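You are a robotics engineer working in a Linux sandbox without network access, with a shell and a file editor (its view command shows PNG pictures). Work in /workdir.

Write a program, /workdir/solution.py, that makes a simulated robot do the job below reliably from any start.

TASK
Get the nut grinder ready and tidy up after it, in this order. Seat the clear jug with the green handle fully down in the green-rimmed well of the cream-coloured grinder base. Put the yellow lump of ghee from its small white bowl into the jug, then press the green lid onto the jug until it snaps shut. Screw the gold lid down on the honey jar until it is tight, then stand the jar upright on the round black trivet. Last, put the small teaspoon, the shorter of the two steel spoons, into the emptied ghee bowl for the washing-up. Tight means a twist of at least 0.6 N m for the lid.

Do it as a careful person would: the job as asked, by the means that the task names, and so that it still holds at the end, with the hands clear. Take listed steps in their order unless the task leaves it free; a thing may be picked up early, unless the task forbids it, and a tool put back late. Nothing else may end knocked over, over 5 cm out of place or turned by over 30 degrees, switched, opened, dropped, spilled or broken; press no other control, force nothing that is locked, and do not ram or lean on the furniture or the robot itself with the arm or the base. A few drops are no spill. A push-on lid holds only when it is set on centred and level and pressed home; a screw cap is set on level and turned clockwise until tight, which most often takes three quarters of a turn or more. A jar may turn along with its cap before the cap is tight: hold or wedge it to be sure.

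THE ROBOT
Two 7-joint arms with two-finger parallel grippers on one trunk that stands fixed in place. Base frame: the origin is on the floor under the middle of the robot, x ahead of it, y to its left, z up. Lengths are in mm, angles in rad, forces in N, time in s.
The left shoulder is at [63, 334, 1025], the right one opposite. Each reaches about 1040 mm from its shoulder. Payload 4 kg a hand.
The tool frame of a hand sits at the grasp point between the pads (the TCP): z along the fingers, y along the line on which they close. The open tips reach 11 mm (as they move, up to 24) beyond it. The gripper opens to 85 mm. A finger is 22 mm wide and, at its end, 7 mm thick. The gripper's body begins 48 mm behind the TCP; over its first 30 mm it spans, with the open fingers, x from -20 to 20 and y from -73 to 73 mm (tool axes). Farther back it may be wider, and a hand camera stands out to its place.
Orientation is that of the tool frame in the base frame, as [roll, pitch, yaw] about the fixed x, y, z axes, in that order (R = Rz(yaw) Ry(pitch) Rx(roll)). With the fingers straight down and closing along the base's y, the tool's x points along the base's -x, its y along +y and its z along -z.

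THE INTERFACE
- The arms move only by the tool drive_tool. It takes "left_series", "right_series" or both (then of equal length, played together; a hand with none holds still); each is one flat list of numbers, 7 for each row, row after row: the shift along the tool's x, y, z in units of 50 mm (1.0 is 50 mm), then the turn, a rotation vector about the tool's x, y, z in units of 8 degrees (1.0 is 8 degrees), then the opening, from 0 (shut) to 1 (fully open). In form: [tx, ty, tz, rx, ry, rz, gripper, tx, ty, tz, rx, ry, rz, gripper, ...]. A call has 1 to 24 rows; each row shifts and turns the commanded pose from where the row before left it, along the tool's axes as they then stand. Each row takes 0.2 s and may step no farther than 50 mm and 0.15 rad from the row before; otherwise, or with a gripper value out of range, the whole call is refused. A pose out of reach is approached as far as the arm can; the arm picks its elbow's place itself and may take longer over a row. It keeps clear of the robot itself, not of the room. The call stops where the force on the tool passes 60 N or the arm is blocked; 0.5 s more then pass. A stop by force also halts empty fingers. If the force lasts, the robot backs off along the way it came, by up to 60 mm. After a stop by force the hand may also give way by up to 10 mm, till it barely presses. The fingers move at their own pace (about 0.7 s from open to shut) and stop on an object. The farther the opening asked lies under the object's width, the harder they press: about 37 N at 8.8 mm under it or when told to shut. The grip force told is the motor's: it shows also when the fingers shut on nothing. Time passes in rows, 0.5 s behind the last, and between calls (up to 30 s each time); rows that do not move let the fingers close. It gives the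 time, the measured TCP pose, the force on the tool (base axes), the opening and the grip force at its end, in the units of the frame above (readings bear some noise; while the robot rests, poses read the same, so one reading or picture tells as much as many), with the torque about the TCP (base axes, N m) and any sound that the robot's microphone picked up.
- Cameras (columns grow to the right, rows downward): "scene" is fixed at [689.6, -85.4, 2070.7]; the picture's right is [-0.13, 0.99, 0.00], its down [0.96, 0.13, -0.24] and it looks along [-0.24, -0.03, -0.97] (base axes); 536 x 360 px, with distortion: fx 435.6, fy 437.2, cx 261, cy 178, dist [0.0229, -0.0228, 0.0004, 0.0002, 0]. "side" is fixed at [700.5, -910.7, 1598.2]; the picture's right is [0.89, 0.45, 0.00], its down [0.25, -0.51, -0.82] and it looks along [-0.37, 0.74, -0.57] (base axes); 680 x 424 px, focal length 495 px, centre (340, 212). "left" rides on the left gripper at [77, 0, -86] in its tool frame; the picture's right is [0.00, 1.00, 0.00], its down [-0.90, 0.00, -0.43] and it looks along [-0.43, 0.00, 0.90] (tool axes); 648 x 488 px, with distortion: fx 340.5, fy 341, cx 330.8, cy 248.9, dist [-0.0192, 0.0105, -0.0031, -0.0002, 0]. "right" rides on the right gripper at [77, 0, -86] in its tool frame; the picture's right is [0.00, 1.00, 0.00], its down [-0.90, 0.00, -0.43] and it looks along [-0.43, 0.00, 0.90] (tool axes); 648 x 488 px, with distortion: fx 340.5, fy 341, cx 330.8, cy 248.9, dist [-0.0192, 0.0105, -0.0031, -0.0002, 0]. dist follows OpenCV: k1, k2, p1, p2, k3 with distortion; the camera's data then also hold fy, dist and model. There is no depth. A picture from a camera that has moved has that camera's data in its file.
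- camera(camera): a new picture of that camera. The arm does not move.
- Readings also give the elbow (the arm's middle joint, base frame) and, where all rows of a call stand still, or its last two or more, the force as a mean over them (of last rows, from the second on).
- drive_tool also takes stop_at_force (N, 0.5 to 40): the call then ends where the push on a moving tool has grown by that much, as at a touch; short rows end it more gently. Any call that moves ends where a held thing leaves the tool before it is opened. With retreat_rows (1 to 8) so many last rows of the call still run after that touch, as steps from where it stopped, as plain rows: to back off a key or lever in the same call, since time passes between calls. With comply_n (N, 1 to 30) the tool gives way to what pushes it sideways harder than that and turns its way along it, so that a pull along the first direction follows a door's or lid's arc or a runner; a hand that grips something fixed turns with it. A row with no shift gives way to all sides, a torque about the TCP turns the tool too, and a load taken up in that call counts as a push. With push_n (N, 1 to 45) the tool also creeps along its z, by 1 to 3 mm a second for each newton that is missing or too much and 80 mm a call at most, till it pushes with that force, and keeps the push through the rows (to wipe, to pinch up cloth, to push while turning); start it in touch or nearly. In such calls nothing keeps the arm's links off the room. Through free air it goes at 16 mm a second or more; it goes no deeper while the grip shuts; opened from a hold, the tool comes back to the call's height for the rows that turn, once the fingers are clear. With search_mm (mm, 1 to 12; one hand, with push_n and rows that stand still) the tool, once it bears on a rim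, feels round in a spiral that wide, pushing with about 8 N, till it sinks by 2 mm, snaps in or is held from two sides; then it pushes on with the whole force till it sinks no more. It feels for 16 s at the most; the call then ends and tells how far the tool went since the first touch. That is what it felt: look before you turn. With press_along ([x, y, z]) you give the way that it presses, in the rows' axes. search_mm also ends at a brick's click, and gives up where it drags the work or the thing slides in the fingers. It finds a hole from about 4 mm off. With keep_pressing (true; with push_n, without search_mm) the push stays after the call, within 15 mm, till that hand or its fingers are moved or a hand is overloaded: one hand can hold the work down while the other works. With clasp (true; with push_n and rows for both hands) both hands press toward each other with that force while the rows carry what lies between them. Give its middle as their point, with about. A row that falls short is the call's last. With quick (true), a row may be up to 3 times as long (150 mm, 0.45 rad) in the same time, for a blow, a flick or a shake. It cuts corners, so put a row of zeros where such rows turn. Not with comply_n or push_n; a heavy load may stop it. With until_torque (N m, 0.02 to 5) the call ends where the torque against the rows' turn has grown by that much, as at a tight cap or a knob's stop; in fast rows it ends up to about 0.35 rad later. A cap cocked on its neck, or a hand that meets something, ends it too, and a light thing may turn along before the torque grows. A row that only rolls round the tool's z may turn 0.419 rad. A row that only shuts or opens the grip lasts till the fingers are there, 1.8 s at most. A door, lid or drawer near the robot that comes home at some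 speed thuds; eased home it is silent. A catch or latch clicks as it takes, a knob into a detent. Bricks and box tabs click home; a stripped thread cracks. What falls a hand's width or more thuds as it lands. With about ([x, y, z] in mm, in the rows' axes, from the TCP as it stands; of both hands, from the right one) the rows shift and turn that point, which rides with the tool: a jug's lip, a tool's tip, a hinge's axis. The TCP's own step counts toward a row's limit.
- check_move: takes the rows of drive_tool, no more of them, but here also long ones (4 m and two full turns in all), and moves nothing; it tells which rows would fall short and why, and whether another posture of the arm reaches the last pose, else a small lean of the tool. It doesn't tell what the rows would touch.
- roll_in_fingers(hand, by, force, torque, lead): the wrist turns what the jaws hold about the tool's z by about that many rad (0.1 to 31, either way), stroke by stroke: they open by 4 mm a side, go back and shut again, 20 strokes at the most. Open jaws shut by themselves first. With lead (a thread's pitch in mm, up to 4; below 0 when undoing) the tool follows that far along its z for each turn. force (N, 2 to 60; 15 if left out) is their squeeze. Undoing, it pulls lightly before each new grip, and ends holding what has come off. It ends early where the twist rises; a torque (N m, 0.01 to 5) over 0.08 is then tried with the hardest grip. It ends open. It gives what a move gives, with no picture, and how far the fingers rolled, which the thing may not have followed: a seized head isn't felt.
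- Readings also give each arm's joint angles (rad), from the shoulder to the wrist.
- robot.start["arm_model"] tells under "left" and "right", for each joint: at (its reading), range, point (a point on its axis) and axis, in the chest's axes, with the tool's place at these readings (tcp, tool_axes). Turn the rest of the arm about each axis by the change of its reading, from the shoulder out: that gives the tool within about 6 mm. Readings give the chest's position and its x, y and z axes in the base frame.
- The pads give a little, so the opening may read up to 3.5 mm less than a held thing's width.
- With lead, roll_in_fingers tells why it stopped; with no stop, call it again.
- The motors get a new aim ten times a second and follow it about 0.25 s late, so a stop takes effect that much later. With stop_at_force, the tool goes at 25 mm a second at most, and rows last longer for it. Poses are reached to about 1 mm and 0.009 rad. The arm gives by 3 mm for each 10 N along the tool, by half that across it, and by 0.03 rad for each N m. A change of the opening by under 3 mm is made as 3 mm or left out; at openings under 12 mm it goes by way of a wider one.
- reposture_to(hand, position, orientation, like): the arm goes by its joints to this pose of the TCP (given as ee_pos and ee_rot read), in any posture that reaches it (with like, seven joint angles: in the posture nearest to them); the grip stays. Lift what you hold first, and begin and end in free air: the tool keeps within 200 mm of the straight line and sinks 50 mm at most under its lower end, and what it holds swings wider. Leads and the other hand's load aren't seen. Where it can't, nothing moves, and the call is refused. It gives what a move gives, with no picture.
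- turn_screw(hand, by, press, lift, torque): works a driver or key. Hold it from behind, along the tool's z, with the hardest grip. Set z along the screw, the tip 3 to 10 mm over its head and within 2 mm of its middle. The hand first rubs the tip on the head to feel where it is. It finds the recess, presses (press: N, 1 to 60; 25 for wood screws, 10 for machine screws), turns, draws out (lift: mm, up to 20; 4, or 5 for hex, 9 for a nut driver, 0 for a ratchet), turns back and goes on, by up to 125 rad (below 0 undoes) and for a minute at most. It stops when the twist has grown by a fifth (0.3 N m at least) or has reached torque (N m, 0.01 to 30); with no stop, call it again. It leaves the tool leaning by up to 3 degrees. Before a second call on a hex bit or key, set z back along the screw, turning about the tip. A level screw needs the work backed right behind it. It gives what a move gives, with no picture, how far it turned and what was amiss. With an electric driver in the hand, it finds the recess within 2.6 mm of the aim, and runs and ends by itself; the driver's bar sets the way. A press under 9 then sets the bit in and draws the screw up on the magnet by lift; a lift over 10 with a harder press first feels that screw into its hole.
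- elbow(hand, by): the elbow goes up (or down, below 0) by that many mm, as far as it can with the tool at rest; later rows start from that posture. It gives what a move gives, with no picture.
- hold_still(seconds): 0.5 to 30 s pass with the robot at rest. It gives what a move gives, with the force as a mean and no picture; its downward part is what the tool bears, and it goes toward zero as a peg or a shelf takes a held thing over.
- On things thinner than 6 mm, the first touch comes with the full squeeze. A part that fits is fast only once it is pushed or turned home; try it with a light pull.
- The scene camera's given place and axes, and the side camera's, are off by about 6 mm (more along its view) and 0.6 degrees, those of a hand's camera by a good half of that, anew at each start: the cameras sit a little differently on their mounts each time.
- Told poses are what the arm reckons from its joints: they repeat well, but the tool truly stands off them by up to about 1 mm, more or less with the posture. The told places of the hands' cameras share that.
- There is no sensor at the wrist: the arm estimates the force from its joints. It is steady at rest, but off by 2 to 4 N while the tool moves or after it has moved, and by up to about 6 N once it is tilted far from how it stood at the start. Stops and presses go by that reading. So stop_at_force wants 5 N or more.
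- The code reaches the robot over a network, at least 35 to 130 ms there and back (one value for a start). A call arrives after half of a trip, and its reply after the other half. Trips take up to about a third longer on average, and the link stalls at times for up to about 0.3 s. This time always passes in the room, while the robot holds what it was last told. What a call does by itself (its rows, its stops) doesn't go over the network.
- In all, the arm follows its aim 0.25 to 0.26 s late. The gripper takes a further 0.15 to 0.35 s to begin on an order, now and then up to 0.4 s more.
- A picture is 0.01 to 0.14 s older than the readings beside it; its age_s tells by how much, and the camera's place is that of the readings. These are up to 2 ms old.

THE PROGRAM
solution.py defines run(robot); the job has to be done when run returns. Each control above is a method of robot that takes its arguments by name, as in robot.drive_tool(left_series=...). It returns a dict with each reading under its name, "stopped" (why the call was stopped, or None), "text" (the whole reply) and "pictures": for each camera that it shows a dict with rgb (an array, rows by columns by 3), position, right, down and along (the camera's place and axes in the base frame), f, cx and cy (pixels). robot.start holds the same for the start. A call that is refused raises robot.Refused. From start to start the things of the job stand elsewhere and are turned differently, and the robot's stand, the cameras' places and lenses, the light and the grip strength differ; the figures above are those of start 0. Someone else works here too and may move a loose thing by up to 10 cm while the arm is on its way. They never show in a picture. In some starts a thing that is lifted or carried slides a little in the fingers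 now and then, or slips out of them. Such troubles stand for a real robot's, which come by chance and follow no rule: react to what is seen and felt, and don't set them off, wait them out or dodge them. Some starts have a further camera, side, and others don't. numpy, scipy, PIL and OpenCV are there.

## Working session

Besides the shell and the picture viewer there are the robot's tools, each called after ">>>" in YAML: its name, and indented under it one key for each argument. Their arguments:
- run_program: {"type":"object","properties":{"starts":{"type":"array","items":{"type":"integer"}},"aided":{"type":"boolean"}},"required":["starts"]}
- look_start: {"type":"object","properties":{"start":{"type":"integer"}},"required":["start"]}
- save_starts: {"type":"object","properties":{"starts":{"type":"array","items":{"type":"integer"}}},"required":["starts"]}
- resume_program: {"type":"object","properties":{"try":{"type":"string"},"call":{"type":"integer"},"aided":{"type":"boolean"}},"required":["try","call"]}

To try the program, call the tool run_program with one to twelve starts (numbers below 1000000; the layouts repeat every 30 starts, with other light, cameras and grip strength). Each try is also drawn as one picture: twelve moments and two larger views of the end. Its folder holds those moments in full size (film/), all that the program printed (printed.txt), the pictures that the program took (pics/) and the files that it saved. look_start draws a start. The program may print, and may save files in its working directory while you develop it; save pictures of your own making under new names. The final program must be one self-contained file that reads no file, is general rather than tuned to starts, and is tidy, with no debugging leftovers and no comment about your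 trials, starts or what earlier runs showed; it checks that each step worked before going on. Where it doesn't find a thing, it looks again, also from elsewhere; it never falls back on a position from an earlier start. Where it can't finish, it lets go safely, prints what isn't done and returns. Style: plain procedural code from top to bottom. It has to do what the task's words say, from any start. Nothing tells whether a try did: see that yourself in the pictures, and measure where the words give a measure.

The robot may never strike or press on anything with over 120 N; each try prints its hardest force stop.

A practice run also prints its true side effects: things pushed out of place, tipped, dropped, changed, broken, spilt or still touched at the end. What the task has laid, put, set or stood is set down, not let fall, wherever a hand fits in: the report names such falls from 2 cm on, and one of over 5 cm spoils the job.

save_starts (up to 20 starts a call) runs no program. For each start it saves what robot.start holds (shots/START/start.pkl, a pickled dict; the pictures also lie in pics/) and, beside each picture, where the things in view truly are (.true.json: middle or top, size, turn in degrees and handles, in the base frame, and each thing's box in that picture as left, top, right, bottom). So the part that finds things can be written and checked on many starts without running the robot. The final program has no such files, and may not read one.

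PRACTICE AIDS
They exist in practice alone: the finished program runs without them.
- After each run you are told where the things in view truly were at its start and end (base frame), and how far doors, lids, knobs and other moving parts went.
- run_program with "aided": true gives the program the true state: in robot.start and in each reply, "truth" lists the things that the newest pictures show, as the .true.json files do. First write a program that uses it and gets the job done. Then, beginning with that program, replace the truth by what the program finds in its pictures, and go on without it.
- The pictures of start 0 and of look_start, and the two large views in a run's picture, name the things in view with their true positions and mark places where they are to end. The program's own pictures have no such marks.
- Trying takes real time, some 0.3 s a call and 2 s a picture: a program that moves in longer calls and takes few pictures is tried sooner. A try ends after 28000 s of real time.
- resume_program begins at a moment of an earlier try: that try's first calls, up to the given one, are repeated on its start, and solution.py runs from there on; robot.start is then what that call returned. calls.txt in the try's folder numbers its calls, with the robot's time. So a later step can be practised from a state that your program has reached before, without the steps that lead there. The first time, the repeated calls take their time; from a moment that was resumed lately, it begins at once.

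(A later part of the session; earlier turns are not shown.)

View /workdir/runs/071_start5049/film.png

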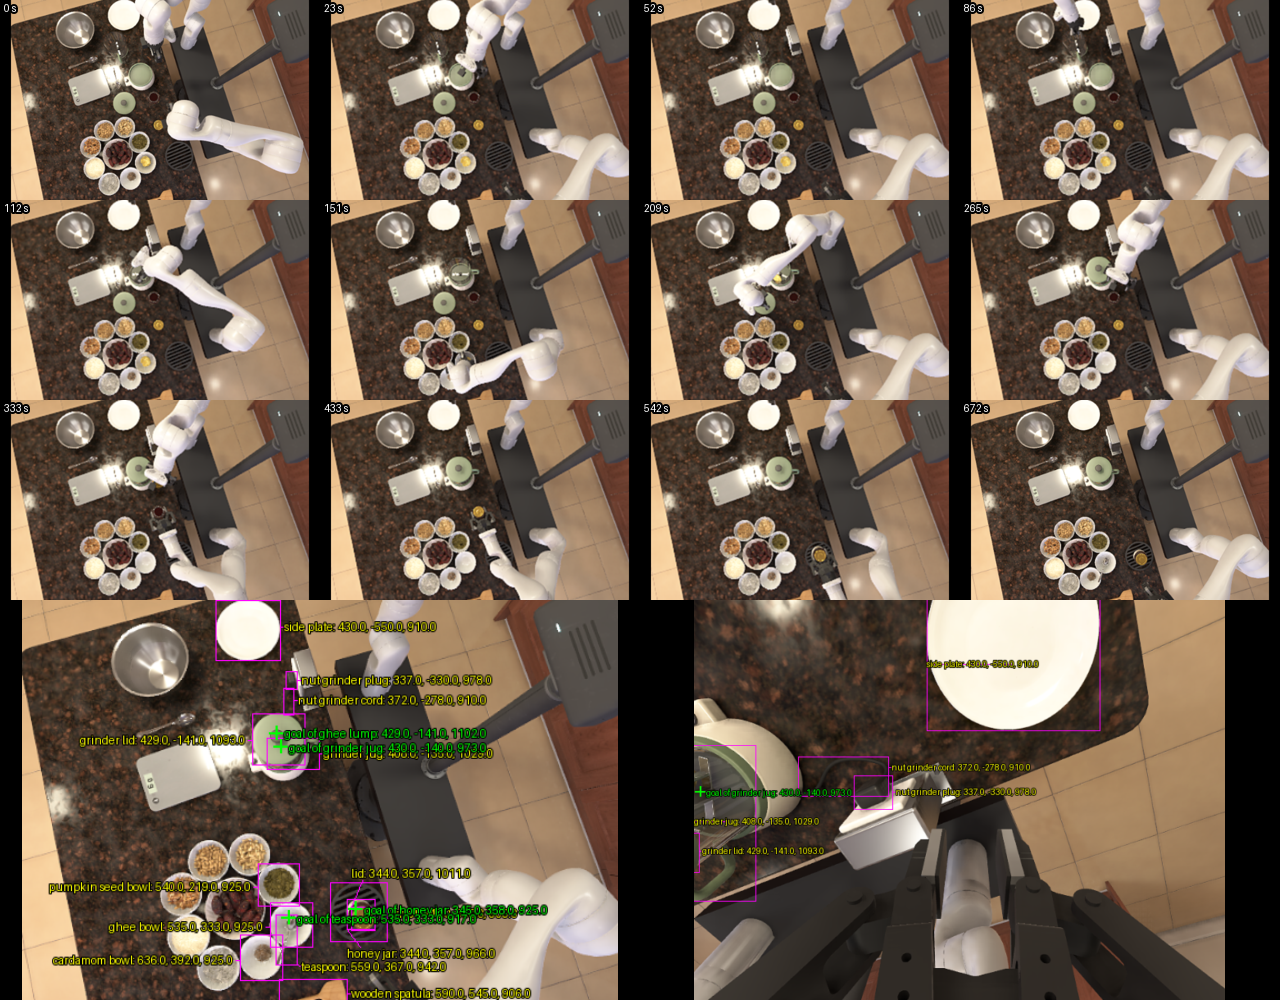

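>>> run_program:
  starts: [5050,5051,5052,5053,5054,5055,5056,5057,5058,5059]

```text
start 5050: the program ran to its end; ended at 736 s after 397 calls; force stops 0; side effects: none; picture: runs/072_start5050/film.png
truly, at the start (base frame, mm): grinder jug middle [520.0, -328.0, 955.0], turned 90.0 degrees; grinder well top [430.0, -140.0, 973.0], turned 90.0 degrees; ghee lump middle [534.0, 335.0, 919.0]; honey jar middle [291.0, 32.0, 948.0], turned -75.0 degrees; trivet middle [328.0, 361.0, 909.0], turned -84.0 degrees; teaspoon middle [424.0, -307.0, 907.0], turned 93.0 degrees; ghee bowl middle [535.0, 335.0, 925.0], turned 90.0 degrees; nut grinder plug middle [337.0, -330.0, 978.0], turned 90.0 degrees; nut grinder middle [443.0, -140.0, 944.0], turned 90.0 degrees; lid middle [410.0, 160.0, 907.0], turned 90.0 degrees; nut grinder cord middle [372.0, -278.0, 910.0]; pulse key middle [519.0, -140.0, 931.0], slid to -0.0 (shut 0.0, open 2.0); pumpkin seed bowl middle [540.0, 219.0, 925.0], turned 90.0 degrees; cashew bowl middle [596.0, 118.0, 925.0], turned 90.0 degrees; grinder beater middle [520.0, -348.0, 916.0], turned to 0.0 degrees (shut 0.0, open 360.0); grinder lid middle [570.0, -20.0, 918.0], turned 90.0 degrees
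truly, at the end (base frame, mm): grinder jug middle [409.0, -135.0, 1029.0], turned 166.0 degrees; grinder well top [430.0, -140.0, 973.0], turned 90.0 degrees; ghee lump middle [437.0, -106.0, 1001.0]; honey jar middle [328.0, 361.0, 966.0], turned -57.0 degrees; trivet middle [328.0, 361.0, 909.0], turned -84.0 degrees; teaspoon middle [558.0, 367.0, 942.0], turned -125.0 degrees; ghee bowl middle [536.0, 335.0, 925.0], turned 91.0 degrees; lid middle [328.0, 361.0, 1011.0], turned 78.0 degrees; nut grinder plug middle [337.0, -330.0, 978.0], turned 90.0 degrees; side plate middle [430.0, -550.0, 910.0], turned 90.0 degrees; nut grinder cord middle [372.0, -278.0, 910.0]; grinder lid middle [430.0, -141.0, 1093.0], turned 86.0 degrees; wooden spatula middle [590.0, 545.0, 906.0], turned 178.0 degrees; cardamom bowl middle [636.0, 392.0, 925.0], turned 90.0 degrees; pumpkin seed bowl middle [540.0, 219.0, 925.0], turned 90.0 degrees; date middle [607.0, 263.0, 941.0], turned 90.0 degrees
truly, parts that move: pulse key slides from 0 (shut) to 2 (open) mm: -0 at the start, -0 to -0 on the way, -0 at the end; grinder beater turns from 0 (shut) to 360 (open) degrees: 0 at the start, -0.6 to 0.3 on the way, -0.6 at the end
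All done.

start 5051: the program ran to its end; ended at 644 s after 336 calls; force stops 0; side effects: none; picture: runs/072_start5051/film.png
truly, at the start (base frame, mm): grinder jug middle [570.0, -278.0, 955.0], turned 90.0 degrees; grinder well top [480.0, -90.0, 973.0], turned 90.0 degrees; ghee lump middle [584.0, 386.0, 919.0]; honey jar middle [400.0, 96.0, 948.0], turned 140.0 degrees; trivet middle [402.0, 410.0, 909.0], turned 132.0 degrees; teaspoon middle [630.0, -130.0, 907.0], turned 90.0 degrees; ghee bowl middle [585.0, 385.0, 925.0], turned 90.0 degrees; nut grinder plug middle [387.0, -280.0, 978.0], turned 90.0 degrees; lid middle [460.0, 210.0, 907.0], turned 90.0 degrees; nut grinder middle [493.0, -90.0, 944.0], turned 90.0 degrees; nut grinder cord middle [422.0, -228.0, 910.0]; pulse key middle [569.0, -90.0, 931.0], slid to -0.0 (shut 0.0, open 2.0); pumpkin seed bowl middle [590.0, 269.0, 925.0], turned 90.0 degrees; cashew bowl middle [646.0, 168.0, 925.0], turned 90.0 degrees; grinder beater middle [570.0, -298.0, 916.0], turned to 0.0 degrees (shut 0.0, open 360.0); grinder lid middle [620.0, 30.0, 918.0], turned 90.0 degrees
truly, at the end (base frame, mm): grinder jug middle [458.0, -84.0, 1029.0], turned 166.0 degrees; grinder well top [480.0, -90.0, 973.0], turned 90.0 degrees; ghee lump middle [493.0, -56.0, 1003.0]; honey jar middle [404.0, 407.0, 966.0], turned 149.0 degrees; trivet middle [402.0, 410.0, 909.0], turned 132.0 degrees; teaspoon middle [608.0, 413.0, 941.0], turned -127.0 degrees; ghee bowl middle [586.0, 385.0, 925.0], turned 90.0 degrees; lid middle [404.0, 407.0, 1011.0], turned 91.0 degrees; nut grinder plug middle [387.0, -280.0, 978.0], turned 90.0 degrees; side plate middle [480.0, -500.0,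 910.0], turned 90.0 degrees; nut grinder cord middle [422.0, -228.0, 910.0]; grinder lid middle [479.0, -89.0, 1093.0], turned 87.0 degrees; pumpkin seed bowl middle [590.0, 269.0, 925.0], turned 90.0 degrees; wooden spatula middle [640.0, 595.0, 906.0], turned 178.0 degrees; date middle [657.0, 313.0, 941.0], turned 90.0 degrees; cardamom bowl middle [686.0, 442.0, 925.0], turned 90.0 degrees
truly, parts that move: pulse key slides from 0 (shut) to 2 (open) mm: -0 at the start, -0 to -0 on the way, -0 at the end; grinder beater turns from 0 (shut) to 360 (open) degrees: 0 at the start, 0 to 0.2 on the way, 0.2 at the end; kitchen scale tare button slides from 0 (shut) to 2 (open) mm: -0 at the start, -0 to -0 on the way, -0 at the end
All done.

start 5052: the program ran to its end; ended at 637 s after 326 calls; force stops 0; side effects: none; picture: runs/072_start5052/film.png
truly, at the start (base frame, mm): grinder jug middle [570.0, -328.0, 955.0], turned 90.0 degrees; grinder well top [480.0, -140.0, 973.0], turned 90.0 degrees; ghee lump middle [584.0, 335.0, 919.0]; honey jar middle [340.0, 152.0, 948.0], turned -80.0 degrees; trivet middle [415.0, 310.0, 909.0], turned 93.0 degrees; teaspoon middle [630.0, -180.0, 907.0], turned 90.0 degrees; ghee bowl middle [585.0, 335.0, 925.0], turned 90.0 degrees; nut grinder plug middle [387.0, -330.0, 978.0], turned 90.0 degrees; nut grinder middle [493.0, -140.0, 944.0], turned 90.0 degrees; lid middle [460.0, 160.0, 907.0], turned 90.0 degrees; nut grinder cord middle [422.0, -278.0, 910.0]; pulse key middle [569.0, -140.0, 931.0], slid to -0.0 (shut 0.0, open 2.0); pumpkin seed bowl middle [590.0, 219.0, 925.0], turned 90.0 degrees; cashew bowl middle [646.0, 118.0, 925.0], turned 90.0 degrees; grinder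 lid middle [620.0, -20.0, 918.0], turned 90.0 degrees; grinder beater middle [570.0, -348.0, 916.0], turned to 0.0 degrees (shut 0.0, open 360.0)
truly, at the end (base frame, mm): grinder jug middle [460.0, -135.0, 1029.0], turned 165.0 degrees; grinder well top [480.0, -140.0, 973.0], turned 90.0 degrees; ghee lump middle [470.0, -165.0, 1002.0]; honey jar middle [418.0, 306.0, 966.0], turned -79.0 degrees; trivet middle [415.0, 310.0, 909.0], turned 93.0 degrees; teaspoon middle [616.0, 363.0, 942.0], turned -135.0 degrees; ghee bowl middle [586.0, 337.0, 925.0], turned 82.0 degrees; lid middle [418.0, 306.0, 1011.0], turned 82.0 degrees; nut grinder plug middle [387.0, -330.0, 978.0], turned 90.0 degrees; side plate middle [480.0, -550.0, 910.0], turned 90.0 degrees; nut grinder cord middle [422.0, -278.0, 910.0]; grinder lid middle [481.0, -141.0, 1093.0], turned 85.0 degrees; wooden spatula middle [640.0, 545.0, 906.0], turned 178.0 degrees; nut grinder middle [493.0, -140.0, 944.0], turned 90.0 degrees; pumpkin seed bowl middle [590.0, 219.0, 925.0], turned 90.0 degrees; cardamom bowl middle [686.0, 392.0, 925.0], turned 90.0 degrees
truly, parts that move: pulse key slides from 0 (shut) to 2 (open) mm: -0 at the start, -0 to -0 on the way, -0 at the end; grinder beater turns from 0 (shut) to 360 (open) degrees: 0 at the start, -0.5 to 0 on the way, -0.5 at the end; kitchen scale tare button slides from 0 (shut) to 2 (open) mm: -0 at the start, -0 to -0 on the way, -0 at the end
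All done.

start 5053: the program ran to its end; ended at 636 s after 340 calls; force stops 0; side effects: none; picture: runs/072_start5053/film.png
truly, at the start (base frame, mm): grinder jug middle [570.0, -278.0, 955.0], turned 90.0 degrees; grinder well top [480.0, -90.0, 973.0], turned 90.0 degrees; ghee lump middle [584.0, 385.0, 919.0]; honey jar middle [463.0, 92.0, 948.0], turned 14.0 degrees; trivet middle [416.0, 415.0, 909.0], turned 107.0 degrees; teaspoon middle [630.0, -130.0, 907.0], turned 90.0 degrees; ghee bowl middle [585.0, 385.0, 925.0], turned 90.0 degrees; nut grinder plug middle [387.0, -280.0, 978.0], turned 90.0 degrees; nut grinder middle [493.0, -90.0, 944.0], turned 90.0 degrees; lid middle [460.0, 210.0, 907.0], turned 90.0 degrees; nut grinder cord middle [422.0, -228.0, 910.0]; pulse key middle [569.0, -90.0, 931.0], slid to -0.0 (shut 0.0, open 2.0); pumpkin seed bowl middle [590.0, 269.0, 925.0], turned 90.0 degrees; grinder beater middle [570.0, -298.0, 916.0], turned to 0.0 degrees (shut 0.0, open 360.0); cashew bowl middle [646.0, 168.0, 925.0], turned 90.0 degrees; grinder lid middle [620.0, 30.0, 918.0], turned 90.0 degrees
truly, at the end (base frame, mm): grinder jug middle [458.0, -86.0, 1029.0], turned 165.0 degrees; grinder well top [480.0, -90.0, 973.0], turned 90.0 degrees; ghee lump middle [495.0, -65.0, 999.0]; honey jar middle [416.0, 414.0, 966.0], turned 14.0 degrees; trivet middle [416.0, 415.0, 909.0], turned 107.0 degrees; teaspoon middle [610.0, 421.0, 943.0], turned -126.0 degrees; ghee bowl middle [585.0, 385.0, 925.0], turned 90.0 degrees; lid middle [416.0, 414.0, 1011.0], turned 103.0 degrees; nut grinder plug middle [387.0, -280.0, 978.0], turned 90.0 degrees; side plate middle [480.0, -500.0, 910.0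], turned 90.0 degrees; nut grinder cord middle [422.0, -228.0, 910.0]; grinder lid middle [479.0, -91.0, 1093.0], turned 87.0 degrees; pumpkin seed bowl middle [590.0, 269.0, 925.0], turned 90.0 degrees; date middle [657.0, 313.0, 941.0], turned 90.0 degrees; wooden spatula middle [640.0, 595.0, 906.0], turned 178.0 degrees; cardamom bowl middle [686.0, 442.0, 925.0], turned 90.0 degrees
truly, parts that move: pulse key slides from 0 (shut) to 2 (open) mm: -0 at the start, -0 to -0 on the way, -0 at the end; grinder beater turns from 0 (shut) to 360 (open) degrees: 0 at the start, -1.3 to 0 on the way, -1.3 at the end; kitchen scale tare button slides from 0 (shut) to 2 (open) mm: -0 at the start, -0 to -0 on the way, -0 at the end
All done.

start 5054: the program ran to its end; ended at 668 s after 360 calls; force stops 0; side effects: none; picture: runs/072_start5054/film.png
truly, at the start (base frame, mm): grinder jug middle [520.0, -278.0, 955.0], turned 90.0 degrees; grinder well top [430.0, -90.0, 973.0], turned 90.0 degrees; ghee lump middle [534.0, 385.0, 919.0]; honey jar middle [315.0, 249.0, 948.0], turned 102.0 degrees; trivet middle [338.0, 416.0, 909.0], turned 165.0 degrees; teaspoon middle [580.0, -130.0, 907.0], turned 90.0 degrees; ghee bowl middle [535.0, 385.0, 925.0], turned 90.0 degrees; nut grinder middle [443.0, -90.0, 944.0], turned 90.0 degrees; nut grinder plug middle [337.0, -280.0, 978.0], turned 90.0 degrees; lid middle [410.0, 210.0, 907.0], turned 90.0 degrees; pulse key middle [519.0, -90.0, 931.0], slid to -0.0 (shut 0.0, open 2.0); nut grinder cord middle [372.0, -228.0, 910.0]; pumpkin seed bowl middle [540.0, 269.0, 925.0], turned 90.0 degrees; grinder lid middle [570.0, 30.0, 918.0], turned 90.0 degrees; grinder beater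 middle [520.0, -298.0, 916.0], turned to 0.0 degrees (shut 0.0, open 360.0); cashew bowl middle [596.0, 168.0, 925.0], turned 90.0 degrees
truly, at the end (base frame, mm): grinder jug middle [411.0, -84.0, 1029.0], turned 165.0 degrees; grinder well top [430.0, -90.0, 973.0], turned 90.0 degrees; ghee lump middle [409.0, -108.0, 998.0]; honey jar middle [340.0, 415.0, 966.0], turned 104.0 degrees; trivet middle [338.0, 416.0, 909.0], turned 165.0 degrees; teaspoon middle [563.0, 414.0, 941.0], turned -132.0 degrees; ghee bowl middle [536.0, 387.0, 925.0], turned 80.0 degrees; lid middle [340.0, 415.0, 1011.0], turned 127.0 degrees; nut grinder plug middle [337.0, -280.0, 978.0], turned 90.0 degrees; side plate middle [430.0, -500.0, 910.0], turned 90.0 degrees; nut grinder cord middle [372.0, -228.0, 910.0]; pumpkin seed bowl middle [540.0, 269.0, 925.0], turned 90.0 degrees; date middle [607.0, 313.0, 941.0], turned 90.0 degrees; grinder lid middle [431.0, -90.0, 1093.0], turned 88.0 degrees; wooden spatula middle [590.0, 595.0, 906.0], turned 178.0 degrees; cardamom bowl middle [636.0, 442.0, 925.0], turned 90.0 degrees
truly, parts that move: pulse key slides from 0 (shut) to 2 (open) mm: -0 at the start, -0 to -0 on the way, -0 at the end; grinder beater turns from 0 (shut) to 360 (open) degrees: 0 at the start, -6.5 to 0 on the way, -6.5 at the end; kitchen scale tare button slides from 0 (shut) to 2 (open) mm: -0 at the start, -0 to -0 on the way, -0 at the end
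All done.

start 5055: the program ran to its end; ended at 637 s after 339 calls; force stops 0; side effects: none; picture: runs/072_start5055/film.png
truly, at the start (base frame, mm): grinder jug middle [520.0, -328.0, 955.0], turned 90.0 degrees; grinder well top [430.0, -140.0, 973.0], turned 90.0 degrees; ghee lump middle [534.0, 335.0, 919.0]; honey jar middle [301.0, 163.0, 948.0], turned 33.0 degrees; trivet middle [359.0, 340.0, 909.0], turned 13.0 degrees; teaspoon middle [580.0, -180.0, 907.0], turned 90.0 degrees; ghee bowl middle [535.0, 335.0, 925.0], turned 90.0 degrees; nut grinder middle [443.0, -140.0, 944.0], turned 90.0 degrees; nut grinder plug middle [337.0, -330.0, 978.0], turned 90.0 degrees; lid middle [410.0, 160.0, 907.0], turned 90.0 degrees; pulse key middle [519.0, -140.0, 931.0], slid to -0.0 (shut 0.0, open 2.0); nut grinder cord middle [372.0, -278.0, 910.0]; pumpkin seed bowl middle [540.0, 219.0, 925.0], turned 90.0 degrees; cashew bowl middle [596.0, 118.0, 925.0], turned 90.0 degrees; grinder lid middle [570.0, -20.0, 918.0], turned 90.0 degrees; date middle [624.0, 229.0, 947.0], turned 87.0 degrees
truly, at the end (base frame, mm): grinder jug middle [410.0, -134.0, 1029.0], turned 165.0 degrees; grinder well top [430.0, -140.0, 973.0], turned 90.0 degrees; ghee lump middle [451.0, -114.0, 1000.0]; honey jar middle [361.0, 340.0, 966.0], turned 36.0 degrees; trivet middle [359.0, 340.0, 909.0], turned 13.0 degrees; teaspoon middle [560.0, 367.0, 942.0], turned -127.0 degrees; ghee bowl middle [536.0, 336.0, 925.0], turned 88.0 degrees; lid middle [361.0, 340.0, 1011.0], turned 85.0 degrees; nut grinder plug middle [337.0, -330.0, 978.0], turned 90.0 degrees; side plate middle [430.0, -550.0, 910.0], turned 90.0 degrees; nut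 grinder cord middle [372.0, -278.0, 910.0]; grinder lid middle [431.0, -140.0, 1093.0], turned 86.0 degrees; wooden spatula middle [590.0, 545.0, 906.0], turned 178.0 degrees; grinder beater middle [429.0, -139.0, 990.0], turned to -0.8 degrees (shut 0.0, open 360.0); cardamom bowl middle [638.0, 393.0, 925.0], turned 91.0 degrees; pumpkin seed bowl middle [540.0, 219.0, 925.0], turned 90.0 degrees
truly, parts that move: pulse key slides from 0 (shut) to 2 (open) mm: -0 at the start, -0 to -0 on the way, -0 at the end; grinder beater turns from 0 (shut) to 360 (open) degrees: 0 at the start, -0.8 to 0 on the way, -0.8 at the end; kitchen scale tare button slides from 0 (shut) to 2 (open) mm: -0 at the start, -0 to -0 on the way, -0 at the end
All done.

start 5056: the program ran to its end; ended at 628 s after 341 calls; force stops 0; side effects: none; picture: runs/072_start5056/film.png
truly, at the start (base frame, mm): grinder jug middle [520.0, -328.0, 955.0], turned 90.0 degrees; grinder well top [430.0, -140.0, 973.0], turned 90.0 degrees; ghee lump middle [534.0, 336.0, 919.0]; honey jar middle [295.0, 65.0, 948.0], turned 5.0 degrees; trivet middle [338.0, 318.0, 909.0], turned 155.0 degrees; teaspoon middle [580.0, -180.0, 907.0], turned 90.0 degrees; ghee bowl middle [535.0, 335.0, 925.0], turned 90.0 degrees; lid middle [410.0, 160.0, 907.0], turned 90.0 degrees; nut grinder middle [443.0, -140.0, 944.0], turned 90.0 degrees; nut grinder plug middle [337.0, -330.0, 978.0], turned 90.0 degrees; nut grinder cord middle [372.0, -278.0, 910.0]; pulse key middle [519.0, -140.0, 931.0], slid to -0.0 (shut 0.0, open 2.0); pumpkin seed bowl middle [540.0, 219.0, 925.0], turned 90.0 degrees; cashew bowl middle [596.0, 118.0, 925.0], turned 90.0 degrees; grinder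 lid middle [570.0, -20.0, 918.0], turned 90.0 degrees; date middle [624.0, 229.0, 947.0], turned 87.0 degrees
truly, at the end (base frame, mm): grinder jug middle [410.0, -134.0, 1029.0], turned 165.0 degrees; grinder well top [430.0, -140.0, 973.0], turned 90.0 degrees; ghee lump middle [452.0, -111.0, 1001.0]; honey jar middle [340.0, 317.0, 966.0], turned 2.0 degrees; trivet middle [338.0, 318.0, 909.0], turned 155.0 degrees; teaspoon middle [561.0, 365.0, 941.0], turned -130.0 degrees; ghee bowl middle [535.0, 337.0, 925.0], turned 83.0 degrees; lid middle [340.0, 317.0, 1011.0], turned 59.0 degrees; nut grinder plug middle [337.0, -330.0, 978.0], turned 90.0 degrees; side plate middle [430.0, -550.0, 910.0], turned 90.0 degrees; nut grinder cord middle [372.0, -278.0, 910.0]; grinder lid middle [430.0, -140.0, 1093.0], turned 86.0 degrees; wooden spatula middle [590.0, 545.0, 906.0], turned 178.0 degrees; cardamom bowl middle [636.0, 392.0, 925.0], turned 90.0 degrees; pumpkin seed bowl middle [540.0, 219.0, 925.0], turned 90.0 degrees; date middle [607.0, 263.0, 941.0], turned 90.0 degrees
truly, parts that move: pulse key slides from 0 (shut) to 2 (open) mm: -0 at the start, -0 to -0 on the way, -0 at the end; grinder beater turns from 0 (shut) to 360 (open) degrees: 0 at the start, -3.5 to 0 on the way, -3.5 at the end; kitchen scale tare button slides from 0 (shut) to 2 (open) mm: -0 at the start, -0 to -0 on the way, -0 at the end
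All done.

start 5057: the program ran to its end; ended at 699 s after 358 calls; force stops 0; side effects: none; picture: runs/072_start5057/film.png
truly, at the start (base frame, mm): grinder jug middle [520.0, -328.0, 955.0], turned 90.0 degrees; grinder well top [430.0, -140.0, 973.0], turned 90.0 degrees; ghee lump middle [534.0, 335.0, 919.0]; honey jar middle [424.0, 48.0, 948.0], turned -6.0 degrees; trivet middle [341.0, 319.0, 909.0], turned -106.0 degrees; teaspoon middle [580.0, -180.0, 907.0], turned 90.0 degrees; ghee bowl middle [535.0, 335.0, 925.0], turned 90.0 degrees; nut grinder plug middle [337.0, -330.0, 978.0], turned 90.0 degrees; nut grinder middle [443.0, -140.0, 944.0], turned 90.0 degrees; lid middle [410.0, 160.0, 907.0], turned 90.0 degrees; nut grinder cord middle [372.0, -278.0, 910.0]; pulse key middle [519.0, -140.0, 931.0], slid to -0.0 (shut 0.0, open 2.0); pumpkin seed bowl middle [540.0, 219.0, 925.0], turned 90.0 degrees; cashew bowl middle [596.0, 118.0, 925.0], turned 90.0 degrees; grinder lid middle [570.0, -20.0, 918.0], turned 90.0 degrees; grinder beater middle [520.0, -348.0, 916.0], turned to 0.0 degrees (shut 0.0, open 360.0)
truly, at the end (base frame, mm): grinder jug middle [408.0, -134.0, 1029.0], turned 166.0 degrees; grinder well top [430.0, -140.0, 973.0], turned 90.0 degrees; ghee lump middle [433.0, -116.0, 1003.0]; honey jar middle [342.0, 319.0, 966.0], turned -11.0 degrees; trivet middle [341.0, 319.0, 909.0], turned -106.0 degrees; teaspoon middle [559.0, 374.0, 943.0], turned -116.0 degrees; ghee bowl middle [538.0, 336.0, 925.0], turned 98.0 degrees; lid middle [342.0, 319.0, 1011.0], turned 81.0 degrees; nut grinder plug middle [337.0, -330.0, 978.0], turned 90.0 degrees; side plate middle [430.0,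 -550.0, 910.0], turned 90.0 degrees; nut grinder cord middle [372.0, -278.0, 910.0]; grinder lid middle [429.0, -139.0, 1093.0], turned 86.0 degrees; wooden spatula middle [590.0, 545.0, 906.0], turned 178.0 degrees; cardamom bowl middle [636.0, 393.0, 925.0], turned 88.0 degrees; pumpkin seed bowl middle [540.0, 219.0, 925.0], turned 90.0 degrees; date middle [607.0, 263.0, 941.0], turned 90.0 degrees
truly, parts that move: pulse key slides from 0 (shut) to 2 (open) mm: -0 at the start, -0 to -0 on the way, -0 at the end; grinder beater turns from 0 (shut) to 360 (open) degrees: 0 at the start, 0 to 0 on the way, 0 at the end; kitchen scale tare button slides from 0 (shut) to 2 (open) mm: -0 at the start, -0 to -0 on the way, -0 at the end
Setback while trying to put the teaspoon into the ghee bowl: stopped in row 5 (right hand): the held thing left the tool; the commanded pose is now the measured one
All done.

start 5058: the program ran to its end; ended at 674 s after 352 calls; force stops 0; side effects: none; picture: runs/072_start5058/film.png
truly, at the start (base frame, mm): grinder jug middle [520.0, -328.0, 955.0], turned 90.0 degrees; grinder well top [430.0, -140.0, 973.0], turned 90.0 degrees; ghee lump middle [534.0, 335.0, 919.0]; honey jar middle [308.0, 125.0, 948.0], turned 73.0 degrees; trivet middle [374.0, 353.0, 909.0], turned 171.0 degrees; teaspoon middle [580.0, -180.0, 907.0], turned 90.0 degrees; ghee bowl middle [535.0, 335.0, 925.0], turned 90.0 degrees; nut grinder plug middle [337.0, -330.0, 978.0], turned 90.0 degrees; lid middle [410.0, 160.0, 907.0], turned 90.0 degrees; nut grinder middle [443.0, -140.0, 944.0], turned 90.0 degrees; nut grinder cord middle [372.0, -278.0, 910.0]; pumpkin seed bowl middle [540.0, 219.0, 925.0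], turned 90.0 degrees; pulse key middle [519.0, -140.0, 931.0], slid to -0.0 (shut 0.0, open 2.0); cashew bowl middle [596.0, 118.0, 925.0], turned 90.0 degrees; date middle [624.0, 229.0, 947.0], turned 87.0 degrees; date middle [624.0, 207.0, 936.0], turned 113.0 degrees
truly, at the end (base frame, mm): grinder jug middle [408.0, -136.0, 1029.0], turned 167.0 degrees; grinder well top [430.0, -140.0, 973.0], turned 90.0 degrees; ghee lump middle [453.0, -116.0, 998.0]; honey jar middle [373.0, 351.0, 966.0], turned 67.0 degrees; trivet middle [374.0, 353.0, 909.0], turned 171.0 degrees; teaspoon middle [556.0, 369.0, 941.0], turned -122.0 degrees; ghee bowl middle [537.0, 336.0, 925.0], turned 94.0 degrees; lid middle [373.0, 351.0, 1011.0], turned 63.0 degrees; nut grinder plug middle [337.0, -330.0, 978.0], turned 90.0 degrees; side plate middle [430.0, -550.0, 910.0], turned 90.0 degrees; nut grinder cord middle [372.0, -278.0, 910.0]; grinder lid middle [429.0, -140.0, 1093.0], turned 86.0 degrees; wooden spatula middle [590.0, 545.0, 906.0], turned 178.0 degrees; grinder beater middle [427.0, -140.0, 990.0], turned to 0.9 degrees (shut 0.0, open 360.0); cardamom bowl middle [636.0, 392.0, 925.0], turned 90.0 degrees; pumpkin seed bowl middle [540.0, 219.0, 925.0], turned 90.0 degrees
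truly, parts that move: pulse key slides from 0 (shut) to 2 (open) mm: -0 at the start, -0 to -0 on the way, -0 at the end; grinder beater turns from 0 (shut) to 360 (open) degrees: 0 at the start, 0 to 0.9 on the way, 0.9 at the end
All done.

start 5059: the program ran to its end; ended at 652 s after 348 calls; force stops 0; side effects: none; picture: runs/072_start5059/film.png
truly, at the start (base frame, mm): grinder jug middle [570.0, -278.0, 955.0], turned 90.0 degrees; grinder well top [480.0, -90.0, 973.0], turned 90.0 degrees; ghee lump middle [584.0, 385.0, 919.0]; honey jar middle [385.0, 102.0, 948.0], turned 46.0 degrees; trivet middle [381.0, 515.0, 909.0], turned 169.0 degrees; teaspoon middle [630.0, -130.0, 907.0], turned 90.0 degrees; ghee bowl middle [585.0, 385.0, 925.0], turned 90.0 degrees; nut grinder plug middle [387.0, -280.0, 978.0], turned 90.0 degrees; nut grinder middle [493.0, -90.0, 944.0], turned 90.0 degrees; nut grinder cord middle [422.0, -228.0, 910.0]; lid middle [460.0, 210.0, 907.0], turned 90.0 degrees; pulse key middle [569.0, -90.0, 931.0], slid to -0.0 (shut 0.0, open 2.0); grinder beater middle [570.0, -298.0, 916.0], turned to 0.0 degrees (shut 0.0, open 360.0); pumpkin seed bowl middle [590.0, 269.0, 925.0], turned 90.0 degrees; grinder lid middle [620.0, 30.0, 918.0], turned 90.0 degrees; cashew bowl middle [646.0, 168.0, 925.0], turned 90.0 degrees
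truly, at the end (base frame, mm): grinder jug middle [459.0, -86.0, 1029.0], turned 165.0 degrees; grinder well top [480.0, -90.0, 973.0], turned 90.0 degrees; ghee lump middle [495.0, -66.0, 998.0]; honey jar middle [382.0, 513.0, 966.0], turned 60.0 degrees; trivet middle [381.0, 515.0, 909.0], turned 169.0 degrees; teaspoon middle [608.0, 413.0, 941.0], turned -127.0 degrees; ghee bowl middle [585.0, 384.0, 925.0], turned 90.0 degrees; lid middle [382.0, 513.0, 1011.0], turned 97.0 degrees; nut grinder plug middle [387.0, -280.0, 978.0], turned 90.0 degrees; side plate middle [480.0, -500.0, 910.0], turned 90.0 degrees; nut grinder cord middle [422.0, -228.0, 910.0]; grinder lid middle [480.0, -91.0, 1093.0], turned 87.0 degrees; pumpkin seed bowl middle [590.0, 269.0, 925.0], turned 90.0 degrees; wooden spatula middle [640.0, 595.0, 906.0], turned 178.0 degrees; date middle [657.0, 313.0, 941.0], turned 90.0 degrees; cardamom bowl middle [686.0, 442.0, 925.0], turned 90.0 degrees
truly, parts that move: pulse key slides from 0 (shut) to 2 (open) mm: -0 at the start, -0 to -0 on the way, -0 at the end; grinder beater turns from 0 (shut) to 360 (open) degrees: 0 at the start, 0 to 1.1 on the way, 1.1 at the end; kitchen scale tare button slides from 0 (shut) to 2 (open) mm: -0 at the start, -0 to -0 on the way, -0 at the end
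All done.
```

```bash
cd /workdir && cmp solution.py dev/final_v8.py && echo same && python -m py_compile solution.py && wc -l solution.py && grep -nE "open\(|pickle|truth|np\.load|imread|imwrite" solution.py | head
```

```text
same
1362 solution.py
388:    """Whether a fit of the ghee is in truth the gold lid or a wooden tool, or one of the teaspoon the long spoon."""
```

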